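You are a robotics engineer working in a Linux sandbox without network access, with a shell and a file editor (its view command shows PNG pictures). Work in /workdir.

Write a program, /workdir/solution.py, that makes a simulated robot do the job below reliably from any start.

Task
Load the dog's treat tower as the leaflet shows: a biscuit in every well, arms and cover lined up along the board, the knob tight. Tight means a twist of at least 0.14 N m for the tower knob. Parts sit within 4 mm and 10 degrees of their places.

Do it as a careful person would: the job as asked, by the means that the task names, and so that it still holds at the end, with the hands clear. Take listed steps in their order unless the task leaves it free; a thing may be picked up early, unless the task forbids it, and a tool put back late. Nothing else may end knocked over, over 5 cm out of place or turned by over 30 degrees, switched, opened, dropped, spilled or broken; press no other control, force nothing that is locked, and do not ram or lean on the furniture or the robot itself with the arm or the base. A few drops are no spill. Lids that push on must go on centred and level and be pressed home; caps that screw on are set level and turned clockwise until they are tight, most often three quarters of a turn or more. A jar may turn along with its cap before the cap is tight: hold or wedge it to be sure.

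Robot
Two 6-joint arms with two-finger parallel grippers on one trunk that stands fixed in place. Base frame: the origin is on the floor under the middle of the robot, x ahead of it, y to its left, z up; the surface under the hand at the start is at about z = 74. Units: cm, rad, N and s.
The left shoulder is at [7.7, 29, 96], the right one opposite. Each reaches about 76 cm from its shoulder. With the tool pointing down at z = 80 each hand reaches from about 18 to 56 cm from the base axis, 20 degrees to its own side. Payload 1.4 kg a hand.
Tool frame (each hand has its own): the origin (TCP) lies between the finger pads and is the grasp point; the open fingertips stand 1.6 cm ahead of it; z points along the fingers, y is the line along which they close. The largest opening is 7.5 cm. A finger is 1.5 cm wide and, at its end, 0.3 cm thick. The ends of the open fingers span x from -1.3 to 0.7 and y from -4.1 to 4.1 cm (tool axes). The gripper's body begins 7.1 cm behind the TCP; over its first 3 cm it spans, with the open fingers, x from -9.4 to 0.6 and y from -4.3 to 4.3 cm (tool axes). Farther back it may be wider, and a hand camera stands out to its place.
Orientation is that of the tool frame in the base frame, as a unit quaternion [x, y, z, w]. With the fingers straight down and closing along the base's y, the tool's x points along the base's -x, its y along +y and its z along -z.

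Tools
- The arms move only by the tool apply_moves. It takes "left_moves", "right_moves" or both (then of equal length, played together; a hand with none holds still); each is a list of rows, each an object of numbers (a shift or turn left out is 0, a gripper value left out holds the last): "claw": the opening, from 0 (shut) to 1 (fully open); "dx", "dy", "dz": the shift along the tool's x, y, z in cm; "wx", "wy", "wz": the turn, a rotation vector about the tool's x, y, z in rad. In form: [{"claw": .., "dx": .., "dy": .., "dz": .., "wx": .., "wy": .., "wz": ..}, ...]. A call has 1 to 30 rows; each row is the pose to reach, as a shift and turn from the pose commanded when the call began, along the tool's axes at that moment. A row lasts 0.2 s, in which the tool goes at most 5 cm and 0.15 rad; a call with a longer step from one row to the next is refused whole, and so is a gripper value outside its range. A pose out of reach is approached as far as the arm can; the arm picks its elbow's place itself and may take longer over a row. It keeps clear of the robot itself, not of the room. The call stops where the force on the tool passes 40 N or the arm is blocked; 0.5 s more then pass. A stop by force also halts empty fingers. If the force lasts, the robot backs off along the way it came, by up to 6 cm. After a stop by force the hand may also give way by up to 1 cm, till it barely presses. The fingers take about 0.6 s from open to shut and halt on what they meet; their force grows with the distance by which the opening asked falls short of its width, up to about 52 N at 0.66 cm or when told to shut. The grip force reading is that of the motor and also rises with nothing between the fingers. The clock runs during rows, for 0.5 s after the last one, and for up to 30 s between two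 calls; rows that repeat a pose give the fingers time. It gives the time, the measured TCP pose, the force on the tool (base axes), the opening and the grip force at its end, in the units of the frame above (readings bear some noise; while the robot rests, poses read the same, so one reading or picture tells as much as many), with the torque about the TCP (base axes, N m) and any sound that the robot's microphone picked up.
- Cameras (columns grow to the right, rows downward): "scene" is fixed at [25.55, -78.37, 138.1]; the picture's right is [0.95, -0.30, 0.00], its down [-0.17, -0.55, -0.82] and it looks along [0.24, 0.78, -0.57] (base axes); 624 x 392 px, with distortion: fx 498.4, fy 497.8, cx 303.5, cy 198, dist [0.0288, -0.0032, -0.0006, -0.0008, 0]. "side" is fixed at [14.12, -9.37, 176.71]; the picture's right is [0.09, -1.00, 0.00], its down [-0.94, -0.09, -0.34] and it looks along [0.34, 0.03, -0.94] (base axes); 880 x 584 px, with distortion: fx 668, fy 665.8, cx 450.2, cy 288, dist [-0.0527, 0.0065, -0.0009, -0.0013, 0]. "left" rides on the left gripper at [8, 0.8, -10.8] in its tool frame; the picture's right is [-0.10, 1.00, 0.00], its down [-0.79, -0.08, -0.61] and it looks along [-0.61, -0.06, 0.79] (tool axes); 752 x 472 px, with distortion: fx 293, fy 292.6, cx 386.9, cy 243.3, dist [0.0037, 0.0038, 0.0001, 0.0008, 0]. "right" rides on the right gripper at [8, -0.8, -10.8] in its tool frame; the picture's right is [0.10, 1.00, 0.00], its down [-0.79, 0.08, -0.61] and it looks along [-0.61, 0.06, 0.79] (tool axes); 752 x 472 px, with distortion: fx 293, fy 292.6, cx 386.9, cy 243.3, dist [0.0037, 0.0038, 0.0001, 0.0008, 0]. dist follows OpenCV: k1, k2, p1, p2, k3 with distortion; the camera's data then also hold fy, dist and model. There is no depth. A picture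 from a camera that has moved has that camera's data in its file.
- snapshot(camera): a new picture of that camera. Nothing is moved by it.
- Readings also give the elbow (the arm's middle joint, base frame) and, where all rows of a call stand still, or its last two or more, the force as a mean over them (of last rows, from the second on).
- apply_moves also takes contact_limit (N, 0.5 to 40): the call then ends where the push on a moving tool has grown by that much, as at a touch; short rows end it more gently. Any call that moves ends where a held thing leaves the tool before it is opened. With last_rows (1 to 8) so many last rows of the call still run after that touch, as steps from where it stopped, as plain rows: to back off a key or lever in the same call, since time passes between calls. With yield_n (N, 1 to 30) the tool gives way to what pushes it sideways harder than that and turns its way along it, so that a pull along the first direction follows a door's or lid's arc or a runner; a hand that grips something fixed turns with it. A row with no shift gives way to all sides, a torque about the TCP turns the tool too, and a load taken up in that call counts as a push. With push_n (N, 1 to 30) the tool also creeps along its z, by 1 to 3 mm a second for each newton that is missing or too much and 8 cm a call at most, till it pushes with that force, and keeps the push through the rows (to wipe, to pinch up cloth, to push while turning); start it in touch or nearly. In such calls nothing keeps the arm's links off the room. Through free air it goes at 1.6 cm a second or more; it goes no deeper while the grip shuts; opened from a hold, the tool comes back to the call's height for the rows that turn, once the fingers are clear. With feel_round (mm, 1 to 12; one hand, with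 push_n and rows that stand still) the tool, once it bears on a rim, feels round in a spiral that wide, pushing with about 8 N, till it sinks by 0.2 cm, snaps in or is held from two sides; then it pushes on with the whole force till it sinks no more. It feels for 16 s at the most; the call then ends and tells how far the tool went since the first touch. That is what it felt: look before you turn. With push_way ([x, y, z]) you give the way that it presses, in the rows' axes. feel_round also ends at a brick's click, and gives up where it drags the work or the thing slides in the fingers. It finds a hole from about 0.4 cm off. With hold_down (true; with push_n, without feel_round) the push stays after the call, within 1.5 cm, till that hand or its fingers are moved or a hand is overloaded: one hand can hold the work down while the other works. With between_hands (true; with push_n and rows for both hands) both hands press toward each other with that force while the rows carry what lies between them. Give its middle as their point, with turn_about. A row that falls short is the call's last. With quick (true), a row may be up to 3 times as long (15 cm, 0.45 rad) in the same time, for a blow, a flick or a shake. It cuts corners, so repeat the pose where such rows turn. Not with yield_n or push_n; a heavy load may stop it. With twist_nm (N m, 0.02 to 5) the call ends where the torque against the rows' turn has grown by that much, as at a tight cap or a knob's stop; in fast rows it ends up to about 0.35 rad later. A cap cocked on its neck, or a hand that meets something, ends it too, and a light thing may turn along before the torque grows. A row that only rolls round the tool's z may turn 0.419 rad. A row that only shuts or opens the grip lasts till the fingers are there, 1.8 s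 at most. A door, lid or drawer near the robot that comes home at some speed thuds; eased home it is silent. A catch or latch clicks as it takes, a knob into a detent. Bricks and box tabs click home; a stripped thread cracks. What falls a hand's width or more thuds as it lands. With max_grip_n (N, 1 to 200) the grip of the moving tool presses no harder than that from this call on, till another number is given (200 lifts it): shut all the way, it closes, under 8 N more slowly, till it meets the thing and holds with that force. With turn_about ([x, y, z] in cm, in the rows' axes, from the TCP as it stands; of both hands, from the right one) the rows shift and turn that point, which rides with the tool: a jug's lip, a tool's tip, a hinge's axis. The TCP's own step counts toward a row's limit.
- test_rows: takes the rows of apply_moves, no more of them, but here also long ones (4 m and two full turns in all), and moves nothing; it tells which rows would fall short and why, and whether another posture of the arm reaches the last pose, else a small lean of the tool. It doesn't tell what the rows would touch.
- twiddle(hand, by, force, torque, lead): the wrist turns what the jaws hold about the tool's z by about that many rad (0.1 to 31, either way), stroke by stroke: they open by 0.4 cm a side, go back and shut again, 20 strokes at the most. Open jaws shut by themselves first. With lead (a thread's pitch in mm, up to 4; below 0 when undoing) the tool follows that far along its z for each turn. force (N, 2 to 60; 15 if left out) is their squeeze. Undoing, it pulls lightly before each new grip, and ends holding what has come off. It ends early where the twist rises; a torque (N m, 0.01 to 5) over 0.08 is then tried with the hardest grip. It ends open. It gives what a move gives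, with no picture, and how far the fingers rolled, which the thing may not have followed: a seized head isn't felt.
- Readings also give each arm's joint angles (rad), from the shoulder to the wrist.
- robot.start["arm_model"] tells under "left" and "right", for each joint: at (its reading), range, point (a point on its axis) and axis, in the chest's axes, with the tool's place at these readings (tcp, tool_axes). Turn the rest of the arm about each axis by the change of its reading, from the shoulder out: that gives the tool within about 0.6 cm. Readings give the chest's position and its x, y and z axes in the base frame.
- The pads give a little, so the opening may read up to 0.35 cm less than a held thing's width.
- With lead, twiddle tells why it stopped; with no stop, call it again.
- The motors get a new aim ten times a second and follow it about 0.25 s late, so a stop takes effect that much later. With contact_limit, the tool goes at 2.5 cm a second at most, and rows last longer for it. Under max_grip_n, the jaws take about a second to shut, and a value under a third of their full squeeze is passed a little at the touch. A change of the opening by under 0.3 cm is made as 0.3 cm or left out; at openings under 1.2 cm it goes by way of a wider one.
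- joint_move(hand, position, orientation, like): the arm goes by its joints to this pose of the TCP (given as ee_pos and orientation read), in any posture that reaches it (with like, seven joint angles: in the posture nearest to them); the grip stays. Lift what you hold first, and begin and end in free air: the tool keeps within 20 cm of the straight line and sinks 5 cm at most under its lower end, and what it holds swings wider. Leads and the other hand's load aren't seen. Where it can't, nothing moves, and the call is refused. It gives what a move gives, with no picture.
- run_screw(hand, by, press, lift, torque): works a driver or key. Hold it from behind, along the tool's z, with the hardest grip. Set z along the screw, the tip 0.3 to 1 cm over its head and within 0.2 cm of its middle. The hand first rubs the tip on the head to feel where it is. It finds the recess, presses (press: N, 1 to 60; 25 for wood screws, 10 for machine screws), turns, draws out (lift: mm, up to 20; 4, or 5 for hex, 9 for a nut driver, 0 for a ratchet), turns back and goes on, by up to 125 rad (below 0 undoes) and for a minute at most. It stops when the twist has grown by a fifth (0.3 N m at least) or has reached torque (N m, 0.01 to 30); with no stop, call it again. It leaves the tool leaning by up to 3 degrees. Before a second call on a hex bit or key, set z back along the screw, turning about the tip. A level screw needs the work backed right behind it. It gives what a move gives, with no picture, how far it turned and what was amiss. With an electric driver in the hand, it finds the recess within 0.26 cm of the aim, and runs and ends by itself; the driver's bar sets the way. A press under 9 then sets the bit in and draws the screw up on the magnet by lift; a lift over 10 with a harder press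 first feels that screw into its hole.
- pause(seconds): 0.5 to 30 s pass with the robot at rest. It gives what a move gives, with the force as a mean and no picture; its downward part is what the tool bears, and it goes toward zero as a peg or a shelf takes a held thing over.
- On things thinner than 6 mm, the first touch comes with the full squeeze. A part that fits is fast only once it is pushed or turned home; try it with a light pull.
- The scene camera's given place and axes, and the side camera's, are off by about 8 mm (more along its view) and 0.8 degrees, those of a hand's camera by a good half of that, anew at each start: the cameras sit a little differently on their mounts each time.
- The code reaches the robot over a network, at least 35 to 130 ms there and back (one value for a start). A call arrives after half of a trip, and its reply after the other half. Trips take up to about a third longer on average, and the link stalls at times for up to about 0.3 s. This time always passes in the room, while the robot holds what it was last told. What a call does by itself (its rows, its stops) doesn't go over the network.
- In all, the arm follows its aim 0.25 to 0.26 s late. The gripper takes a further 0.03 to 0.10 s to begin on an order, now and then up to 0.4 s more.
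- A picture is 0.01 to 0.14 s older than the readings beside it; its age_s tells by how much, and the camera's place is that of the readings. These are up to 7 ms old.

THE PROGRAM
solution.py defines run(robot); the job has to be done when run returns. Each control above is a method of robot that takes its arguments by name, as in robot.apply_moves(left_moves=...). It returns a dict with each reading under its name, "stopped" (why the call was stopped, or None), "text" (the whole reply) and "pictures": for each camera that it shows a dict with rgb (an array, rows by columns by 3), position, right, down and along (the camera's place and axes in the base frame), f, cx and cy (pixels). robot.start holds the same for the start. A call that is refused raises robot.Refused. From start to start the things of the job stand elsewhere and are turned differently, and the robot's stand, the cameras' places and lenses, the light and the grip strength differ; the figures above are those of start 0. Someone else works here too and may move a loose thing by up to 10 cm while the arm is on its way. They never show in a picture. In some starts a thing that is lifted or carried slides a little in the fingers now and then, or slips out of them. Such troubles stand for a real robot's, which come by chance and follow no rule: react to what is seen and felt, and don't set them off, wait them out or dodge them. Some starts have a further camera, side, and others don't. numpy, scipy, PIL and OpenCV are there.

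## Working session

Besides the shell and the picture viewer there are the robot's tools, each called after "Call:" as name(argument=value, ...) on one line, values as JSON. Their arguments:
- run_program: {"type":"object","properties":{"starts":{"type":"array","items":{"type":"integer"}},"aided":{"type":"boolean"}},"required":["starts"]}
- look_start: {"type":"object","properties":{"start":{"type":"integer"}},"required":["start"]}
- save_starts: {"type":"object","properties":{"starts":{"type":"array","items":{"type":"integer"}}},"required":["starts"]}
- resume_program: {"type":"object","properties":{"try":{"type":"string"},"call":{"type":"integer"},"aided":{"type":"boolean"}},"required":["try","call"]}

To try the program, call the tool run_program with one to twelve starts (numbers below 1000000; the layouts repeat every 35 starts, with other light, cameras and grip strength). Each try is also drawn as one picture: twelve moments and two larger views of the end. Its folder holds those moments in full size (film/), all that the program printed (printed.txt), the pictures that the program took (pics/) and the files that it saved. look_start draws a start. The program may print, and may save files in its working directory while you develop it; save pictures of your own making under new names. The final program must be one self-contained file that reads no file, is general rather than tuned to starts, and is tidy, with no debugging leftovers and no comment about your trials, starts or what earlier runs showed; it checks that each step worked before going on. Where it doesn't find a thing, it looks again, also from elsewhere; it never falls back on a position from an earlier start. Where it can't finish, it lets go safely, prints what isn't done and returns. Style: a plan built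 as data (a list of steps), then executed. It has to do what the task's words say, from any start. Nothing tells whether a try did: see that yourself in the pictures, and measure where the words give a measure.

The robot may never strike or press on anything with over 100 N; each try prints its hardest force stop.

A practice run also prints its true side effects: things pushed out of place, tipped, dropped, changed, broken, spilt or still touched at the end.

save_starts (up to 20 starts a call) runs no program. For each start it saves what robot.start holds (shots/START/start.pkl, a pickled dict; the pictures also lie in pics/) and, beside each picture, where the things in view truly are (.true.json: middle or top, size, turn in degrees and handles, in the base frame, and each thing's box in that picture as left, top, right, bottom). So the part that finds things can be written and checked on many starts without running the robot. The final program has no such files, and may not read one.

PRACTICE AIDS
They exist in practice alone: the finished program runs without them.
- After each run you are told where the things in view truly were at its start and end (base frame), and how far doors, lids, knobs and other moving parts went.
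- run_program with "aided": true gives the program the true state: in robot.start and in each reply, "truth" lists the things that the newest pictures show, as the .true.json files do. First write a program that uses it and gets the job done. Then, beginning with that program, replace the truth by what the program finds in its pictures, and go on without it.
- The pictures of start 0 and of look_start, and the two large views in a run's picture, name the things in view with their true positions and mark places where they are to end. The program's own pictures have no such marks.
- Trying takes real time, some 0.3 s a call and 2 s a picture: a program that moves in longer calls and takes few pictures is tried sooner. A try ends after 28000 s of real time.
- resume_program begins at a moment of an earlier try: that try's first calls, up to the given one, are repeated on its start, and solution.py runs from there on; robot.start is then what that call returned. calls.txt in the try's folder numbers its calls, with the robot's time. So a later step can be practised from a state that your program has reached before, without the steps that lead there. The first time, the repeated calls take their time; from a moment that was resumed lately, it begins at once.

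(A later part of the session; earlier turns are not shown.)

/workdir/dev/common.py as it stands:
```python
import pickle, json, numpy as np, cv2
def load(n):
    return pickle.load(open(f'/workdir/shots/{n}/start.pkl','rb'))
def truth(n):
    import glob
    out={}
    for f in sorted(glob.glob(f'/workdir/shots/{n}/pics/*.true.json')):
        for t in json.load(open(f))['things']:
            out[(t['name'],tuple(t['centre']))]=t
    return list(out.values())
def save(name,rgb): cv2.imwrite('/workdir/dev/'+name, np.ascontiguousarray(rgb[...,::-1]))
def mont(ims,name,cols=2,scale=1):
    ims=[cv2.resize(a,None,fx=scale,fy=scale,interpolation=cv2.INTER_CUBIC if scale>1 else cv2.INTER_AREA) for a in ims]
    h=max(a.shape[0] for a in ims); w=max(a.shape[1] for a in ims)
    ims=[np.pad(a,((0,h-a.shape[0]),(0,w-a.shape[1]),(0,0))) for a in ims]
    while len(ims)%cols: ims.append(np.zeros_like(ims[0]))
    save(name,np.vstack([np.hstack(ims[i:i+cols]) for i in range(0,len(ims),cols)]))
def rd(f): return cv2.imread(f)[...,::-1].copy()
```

View /workdir/dev/a.png

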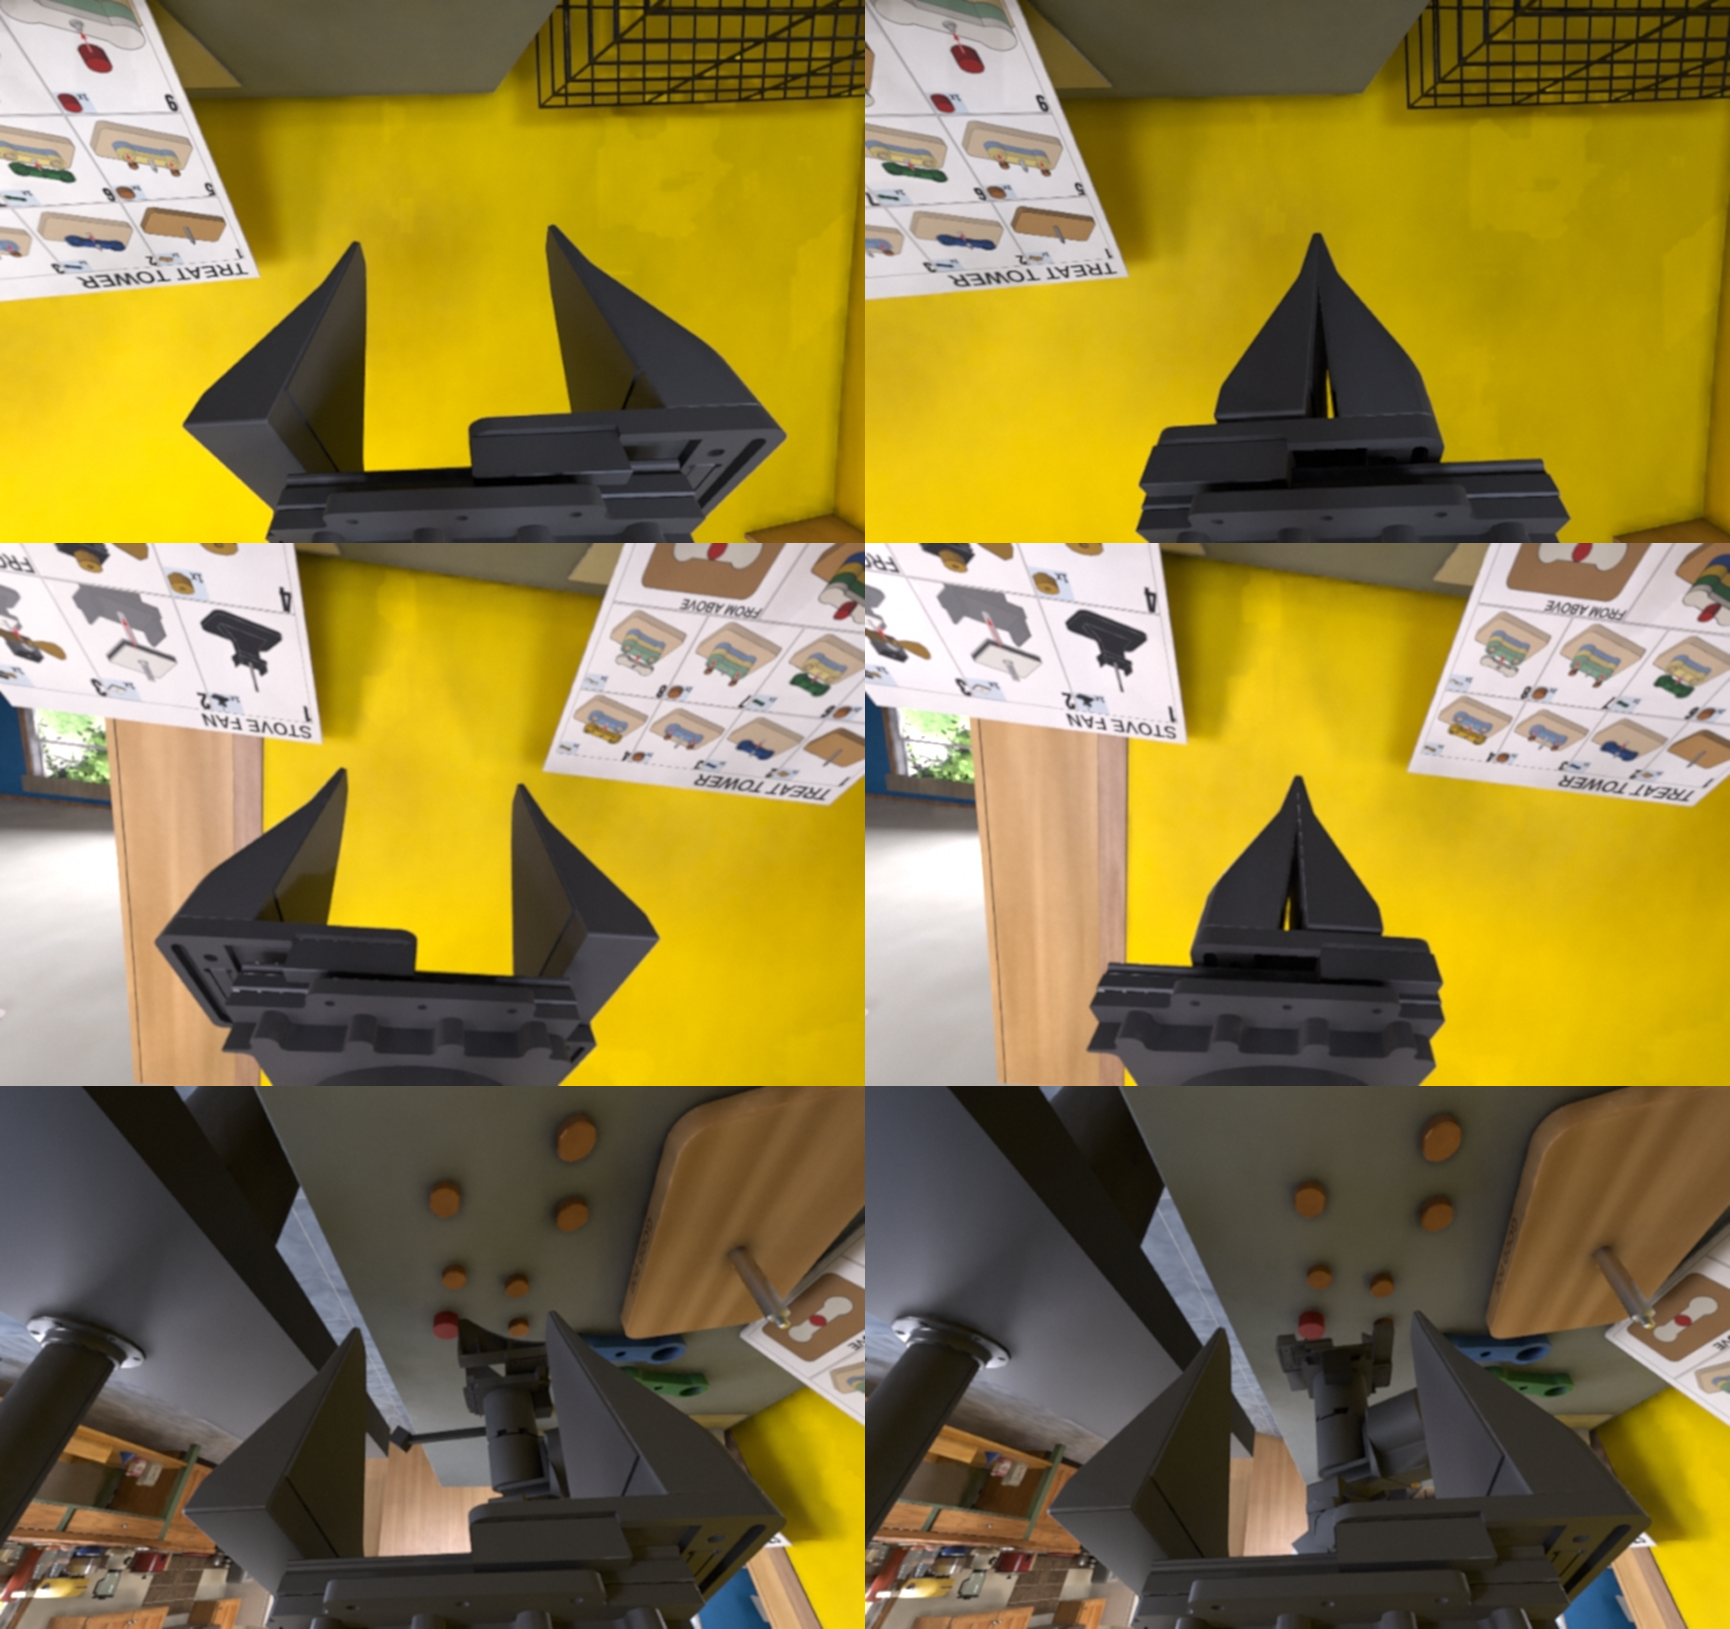

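View /workdir/dev/b.png

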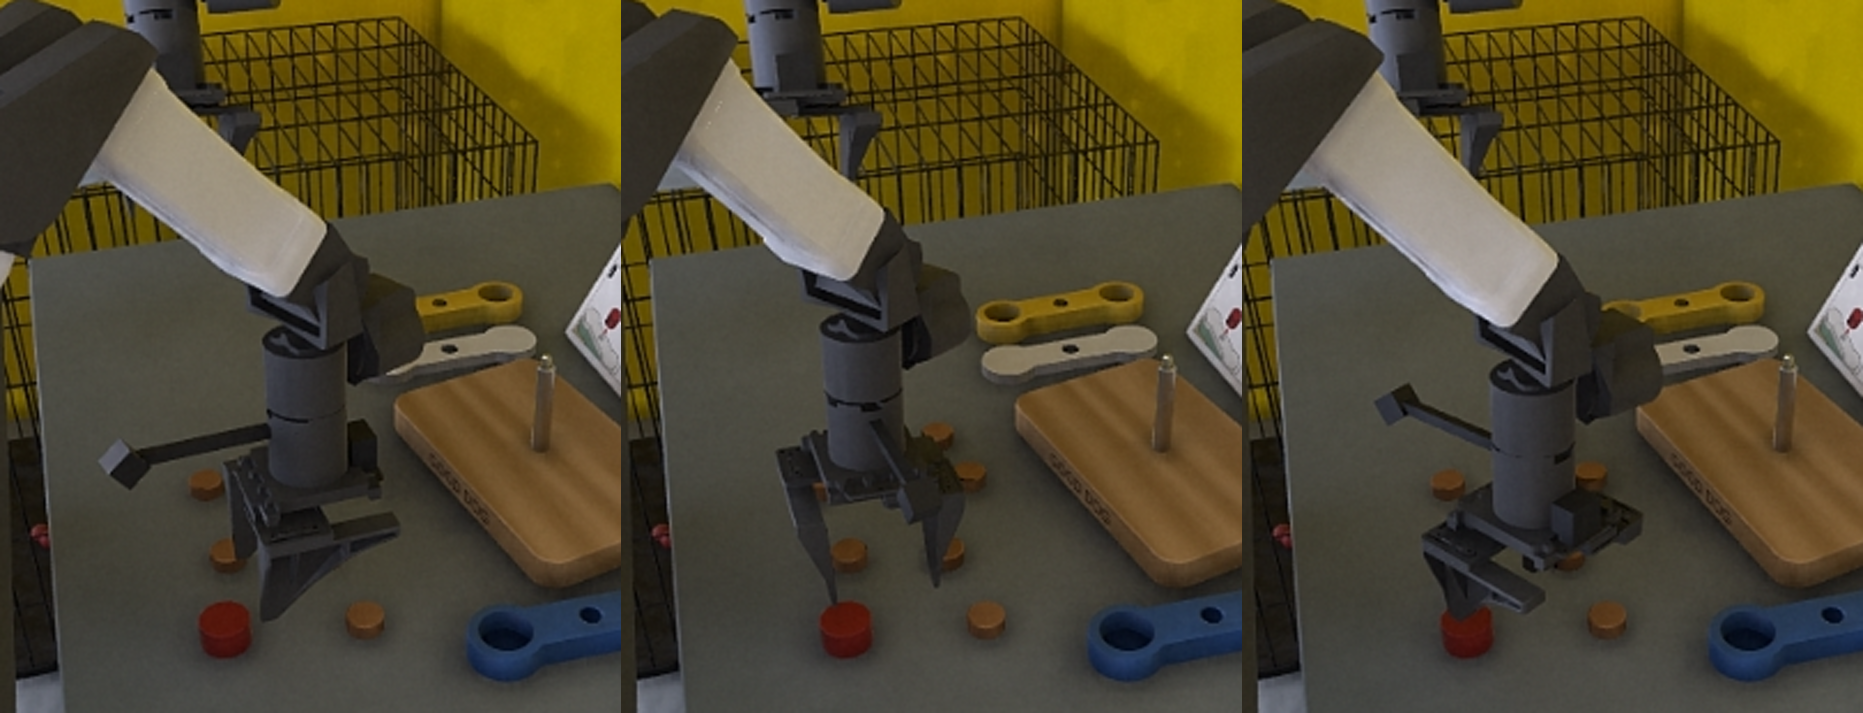

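```bash
cd /workdir/dev; cat > colstat.py <<'E'
from common import *
import glob,collections
def proj(p,P):
    R=np.array([p['right'],p['down'],p['along']]); q=(np.atleast_2d(P)-p['position'])@R.T
    x,y=q[:,0]/q[:,2],q[:,1]/q[:,2]; k1,k2,p1,p2,k3=p['dist']; r=x*x+y*y; f=1+k1*r+k2*r*r
    return np.c_[p['cx']+p['f']*(x*f+2*p1*x*y+p2*(r+2*x*x)),p['cy']+p['fy']*(y*f+p1*(r+2*y*y)+2*p2*x*y)]
S=collections.defaultdict(list)
for n in range(35):
    s=load(n)
    for c,p in s['pictures'].items():
        im=cv2.GaussianBlur(p['rgb'].astype(np.float32),(0,0),1.0)
        T=json.load(open(f'/workdir/shots/{n}/pics/000_{c}.true.json'))['things']
        for t in T:
            if 'box' not in t: continue
            l,tp,r,b=t['box']; k=t['name'].split()[0]
            if k not in('treat','blue','green','yellow','white','dog','tower'): continue
            if 'leaflet' in t['name']: continue
            if k in('dog','tower'):
                if min(r-l,b-tp)<8: continue
                px=im[(tp+b)//2-1,(l+r)//2]
            else:
                a=np.radians(t['yaw']); d=np.array([np.cos(a),np.sin(a),0]); cc=np.array(t['centre'])
                u0=proj(p,cc)[0]; top=cc.copy(); top[2]=77 if k=='treat' else t['foot_top_z'][1]
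                off=np.array([(l+r)/2,(tp+b)/2])-u0 if k!='treat' else 0
                if np.linalg.norm(off)>12: continue
                u=(proj(p,[top+d*3,top-d*3] if k!='treat' else [top+d*8,top-d*8])+off).astype(int)
                if (u<0).any() or (u[:,0]>=im.shape[1]).any() or (u[:,1]>=im.shape[0]).any(): continue
                px=im[u[:,1],u[:,0]]; px=px[px.sum(1).argmax()]
            S[k].append(px)
        if c in('scene','side'):
            g=np.array([[x,y,74] for x in range(28,70,3) for y in range(-40,40,3)]); u=proj(p,g).astype(int)
            ok=(u>=0).all(1)&(u[:,0]<im.shape[1])&(u[:,1]<im.shape[0]); S['table'].append(np.median(im[u[ok,1],u[ok,0]],0))
for k,v in S.items():
    v=np.array(v,np.float32); h=cv2.cvtColor(v[None]/255,cv2.COLOR_RGB2HSV)[0]
    print(k,len(v),'rgb',np.median(v,0).round(),*[f'{nm} {np.percentile(h[:,i],[3,10,50,90,97]).round(2)}' for i,nm in enumerate('HSV')])
E
python3 colstat.py
python3 -c "
from common import *
L=pickle.load(open('/workdir/runs/007_start0/log.pkl','rb'))
P=[list(r['pictures'].values())[0]['rgb'] for t,r in L if t.startswith('snap')]
def g(a,x0,x1,y0,y1,s=3):
    a=(255*(a[y0:y1,x0:x1]/255.)**0.5).astype(np.uint8); a=cv2.resize(a,None,fx=s,fy=s,interpolation=cv2.INTER_CUBIC)
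    for x in range(x0,x1,20): cv2.line(a,((x-x0)*s+1,0),((x-x0)*s+1,12),(255,0,0)); cv2.putText(a,str(x),((x-x0)*s,24),0,.4,(0,0,255))
    for y in range(y0,y1,20): cv2.line(a,(0,(y-y0)*s+1),(12,(y-y0)*s+1),(255,0,0)); cv2.putText(a,str(y),(14,(y-y0)*s+4),0,.4,(0,0,255))
    return a
mont([g(P[4],120,600,180,472),g(P[7],120,600,180,472)],'a.png',1)
"
```

```text
Traceback (most recent call last):
  File "/workdir/dev/colstat.py", line 20, in <module>
    px=im[(tp+b)//2-1,(l+r)//2]
       ~~^^^^^^^^^^^^^^^^^^^^^^
IndexError: index 753 is out of bounds for axis 1 with size 752
```

View /workdir/dev/a.png

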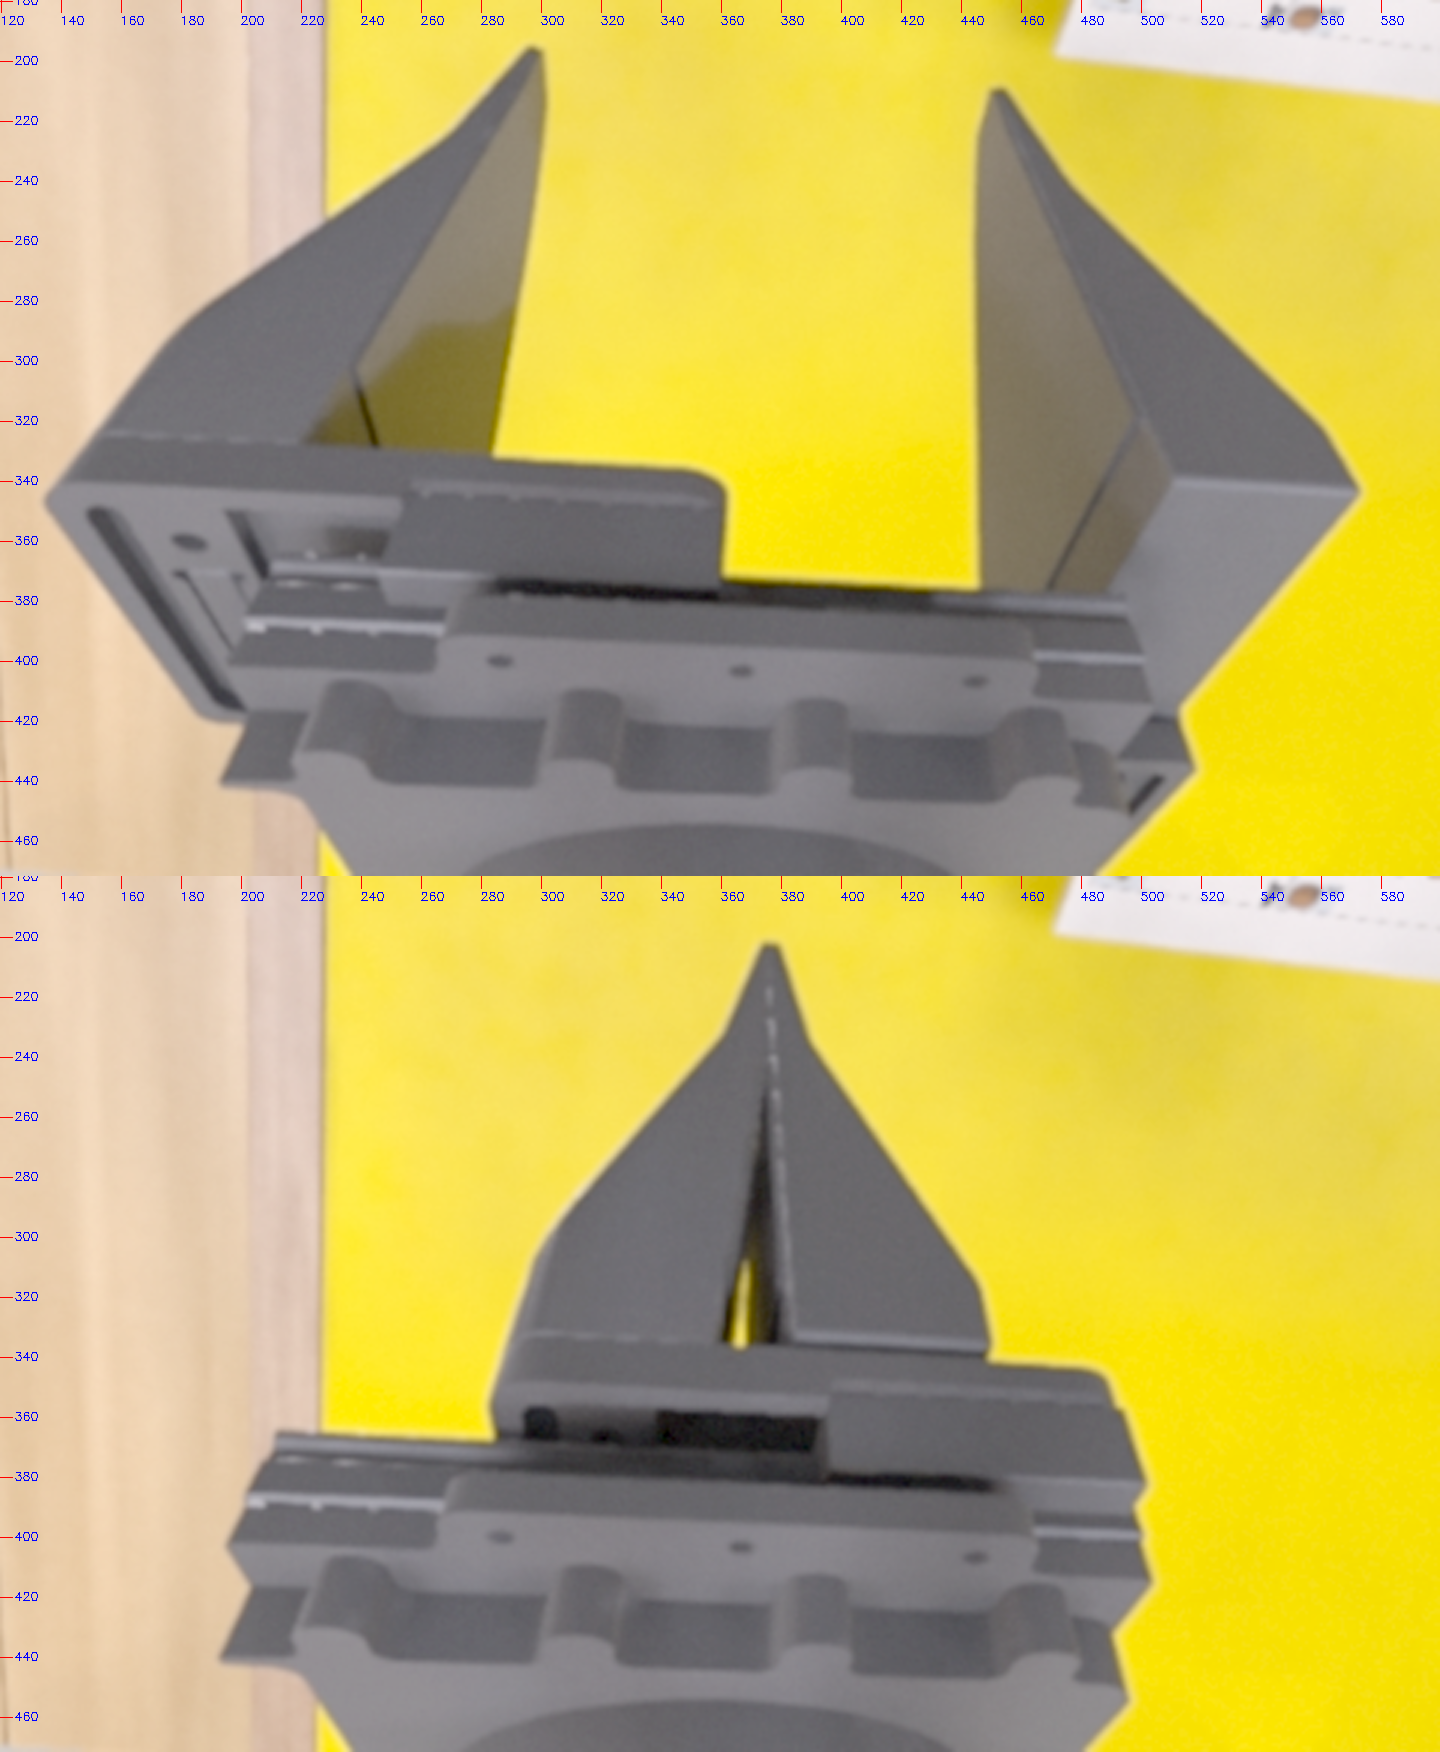

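```bash
cd /workdir/dev; sed -i 's/if min(r-l,b-tp)<8: continue/if min(r-l,b-tp)<8 or l<0 or tp<0 or r>=im.shape[1] or b>=im.shape[0]: continue/' colstat.py; python3 colstat.py
cat > tri.py <<'E'
from common import *; from kin import *
np.set_printoptions(precision=3,suppress=True,linewidth=170)
for n in (0,1,2):
  s=load(n)
  for h in('right','left'):
    p=s['pictures'][h]; R=Rot.from_quat(s[h+'_orientation']).as_matrix()
    Rc=R.T@np.array([p['right'],p['down'],p['along']]).T; c=R.T@(p['position']-s[h+'_ee_pos']); print(h,c,Rc.T.round(3).tolist())
s=load(0);h='right';p=s['pictures'][h]; R=Rot.from_quat(s[h+'_orientation']).as_matrix()
Rc=R.T@np.array([p['right'],p['down'],p['along']]).T; c=R.T@(p['position']-s[h+'_ee_pos'])
def ray(u): return Rc@np.array([(u[0]-p['cx'])/p['f'],(u[1]-p['cy'])/p['fy'],1])
for nm,sg,a,b in [('tip in',-1,(300,196),(376,202)),('tip out',-1,(296,195),(373,202)),('knee',-1,(272,222),(361,231)),('shoulder',-1,(180,290),(299,304)),('base',-1,(134,346),(283,357)),('barend',-1,(361,342),(489,349)),('barlow',-1,(360,372),(502,382)),
  ('tip out',1,(454,209),(379,203)),('knee',1,(477,241),(390,235)),('shoulder',1,(560,321),(446,314)),('base',1,(573,343),(450,338)),('base in',1,(510,339),(383,335))]:
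    A=np.c_[ray(a),-ray(b)]; t=np.linalg.lstsq(A,[0,sg*3.75,0],rcond=None)[0]
    print(nm,c+t[1]*ray(b),A@t-[0,sg*3.75,0])
E
python3 tri.py
```

```text
treat 140 rgb [148. 111.  64.] H [31.14 31.89 33.79 36.77 37.86] S [0.47 0.52 0.58 0.63 0.67] V [0.44 0.47 0.58 0.73 0.77]
dog 766 rgb [127.  83.  42.] H [26.67 27.45 28.84 30.61 31.77] S [0.58 0.61 0.67 0.73 0.75] V [0.35 0.39 0.5  0.6  0.66]
white 88 rgb [163. 150. 119.] H [35.6  37.01 41.88 49.84 66.14] S [0.08 0.17 0.26 0.33 0.35] V [0.35 0.53 0.64 0.76 0.8 ]
tower 131 rgb [133.  45.  29.] H [ 3.02  3.94  8.29 12.49 19.02] S [0.46 0.63 0.79 0.87 0.9 ] V [0.35 0.41 0.52 0.66 0.71]
table 70 rgb [92. 89. 70.] H [43.43 44.88 50.86 62.81 67.61] S [0.13 0.17 0.24 0.32 0.37] V [0.28 0.31 0.36 0.43 0.46]
blue 77 rgb [ 52.  75. 109.] H [205.12 210.95 214.84 216.7  217.36] S [0.19 0.41 0.51 0.58 0.61] V [0.27 0.32 0.43 0.55 0.62]
green 68 rgb [ 61. 106.  59.] H [ 95.62 101.78 112.71 123.28 130.11] S [0.31 0.38 0.46 0.52 0.55] V [0.3  0.33 0.42 0.49 0.55]
yellow 72 rgb [151. 117.  18.] H [ 41.47  42.27  44.35  47.9  195.35] S [0.21 0.75 0.89 0.94 0.95] V [0.4  0.48 0.59 0.7  0.76]
right [  7.983  -0.698 -10.736] [[0.098, 0.995, 0.001], [-0.789, 0.079, -0.609], [-0.607, 0.059, 0.793]]
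left [  8.034   0.713 -10.704] [[-0.098, 0.995, 0.0], [-0.789, -0.077, -0.61], [-0.607, -0.06, 0.792]]
right [  7.974  -0.745 -10.721] [[0.097, 0.995, -0.0], [-0.786, 0.077, -0.613], [-0.61, 0.06, 0.79]]
left [  8.002   0.685 -10.699] [[-0.095, 0.996, -0.001], [-0.787, -0.076, -0.613], [-0.61, -0.058, 0.791]]
right [  7.987  -0.728 -10.744] [[0.096, 0.995, 0.001], [-0.786, 0.076, -0.614], [-0.611, 0.059, 0.79]]
left [  7.996   0.727 -10.704] [[-0.098, 0.995, -0.002], [-0.786, -0.079, -0.613], [-0.61, -0.058, 0.79]]
tip in [ 0.676 -0.546  2.134] [-0.026  0.    -0.015]
tip out [ 0.755 -0.695  1.97 ] [0.013 0.    0.007]
knee [ 0.678 -1.109 -0.466] [0.062 0.002 0.044]
shoulder [ 0.434 -2.81  -4.449] [0.121 0.01  0.148]
base [ 0.722 -2.719 -6.48 ] [0.033 0.001 0.058]
barend [ 0.617  3.027 -5.811] [-0.008  0.    -0.012]
barlow [ 0.7    3.064 -6.835] [0.029 0.001 0.053]
tip out [ 0.777 -0.398  1.885] [ 0.022 -0.     0.012]
knee [ 0.778  0.127 -0.728] [ 0.035 -0.     0.025]
shoulder [ 0.786  1.877 -4.757] [ 0.009 -0.     0.011]
base [ 0.808  1.847 -5.651] [ 0.04  -0.001  0.057]
base in [ 0.821 -0.113 -5.695] [ 0.059 -0.003  0.084]
```

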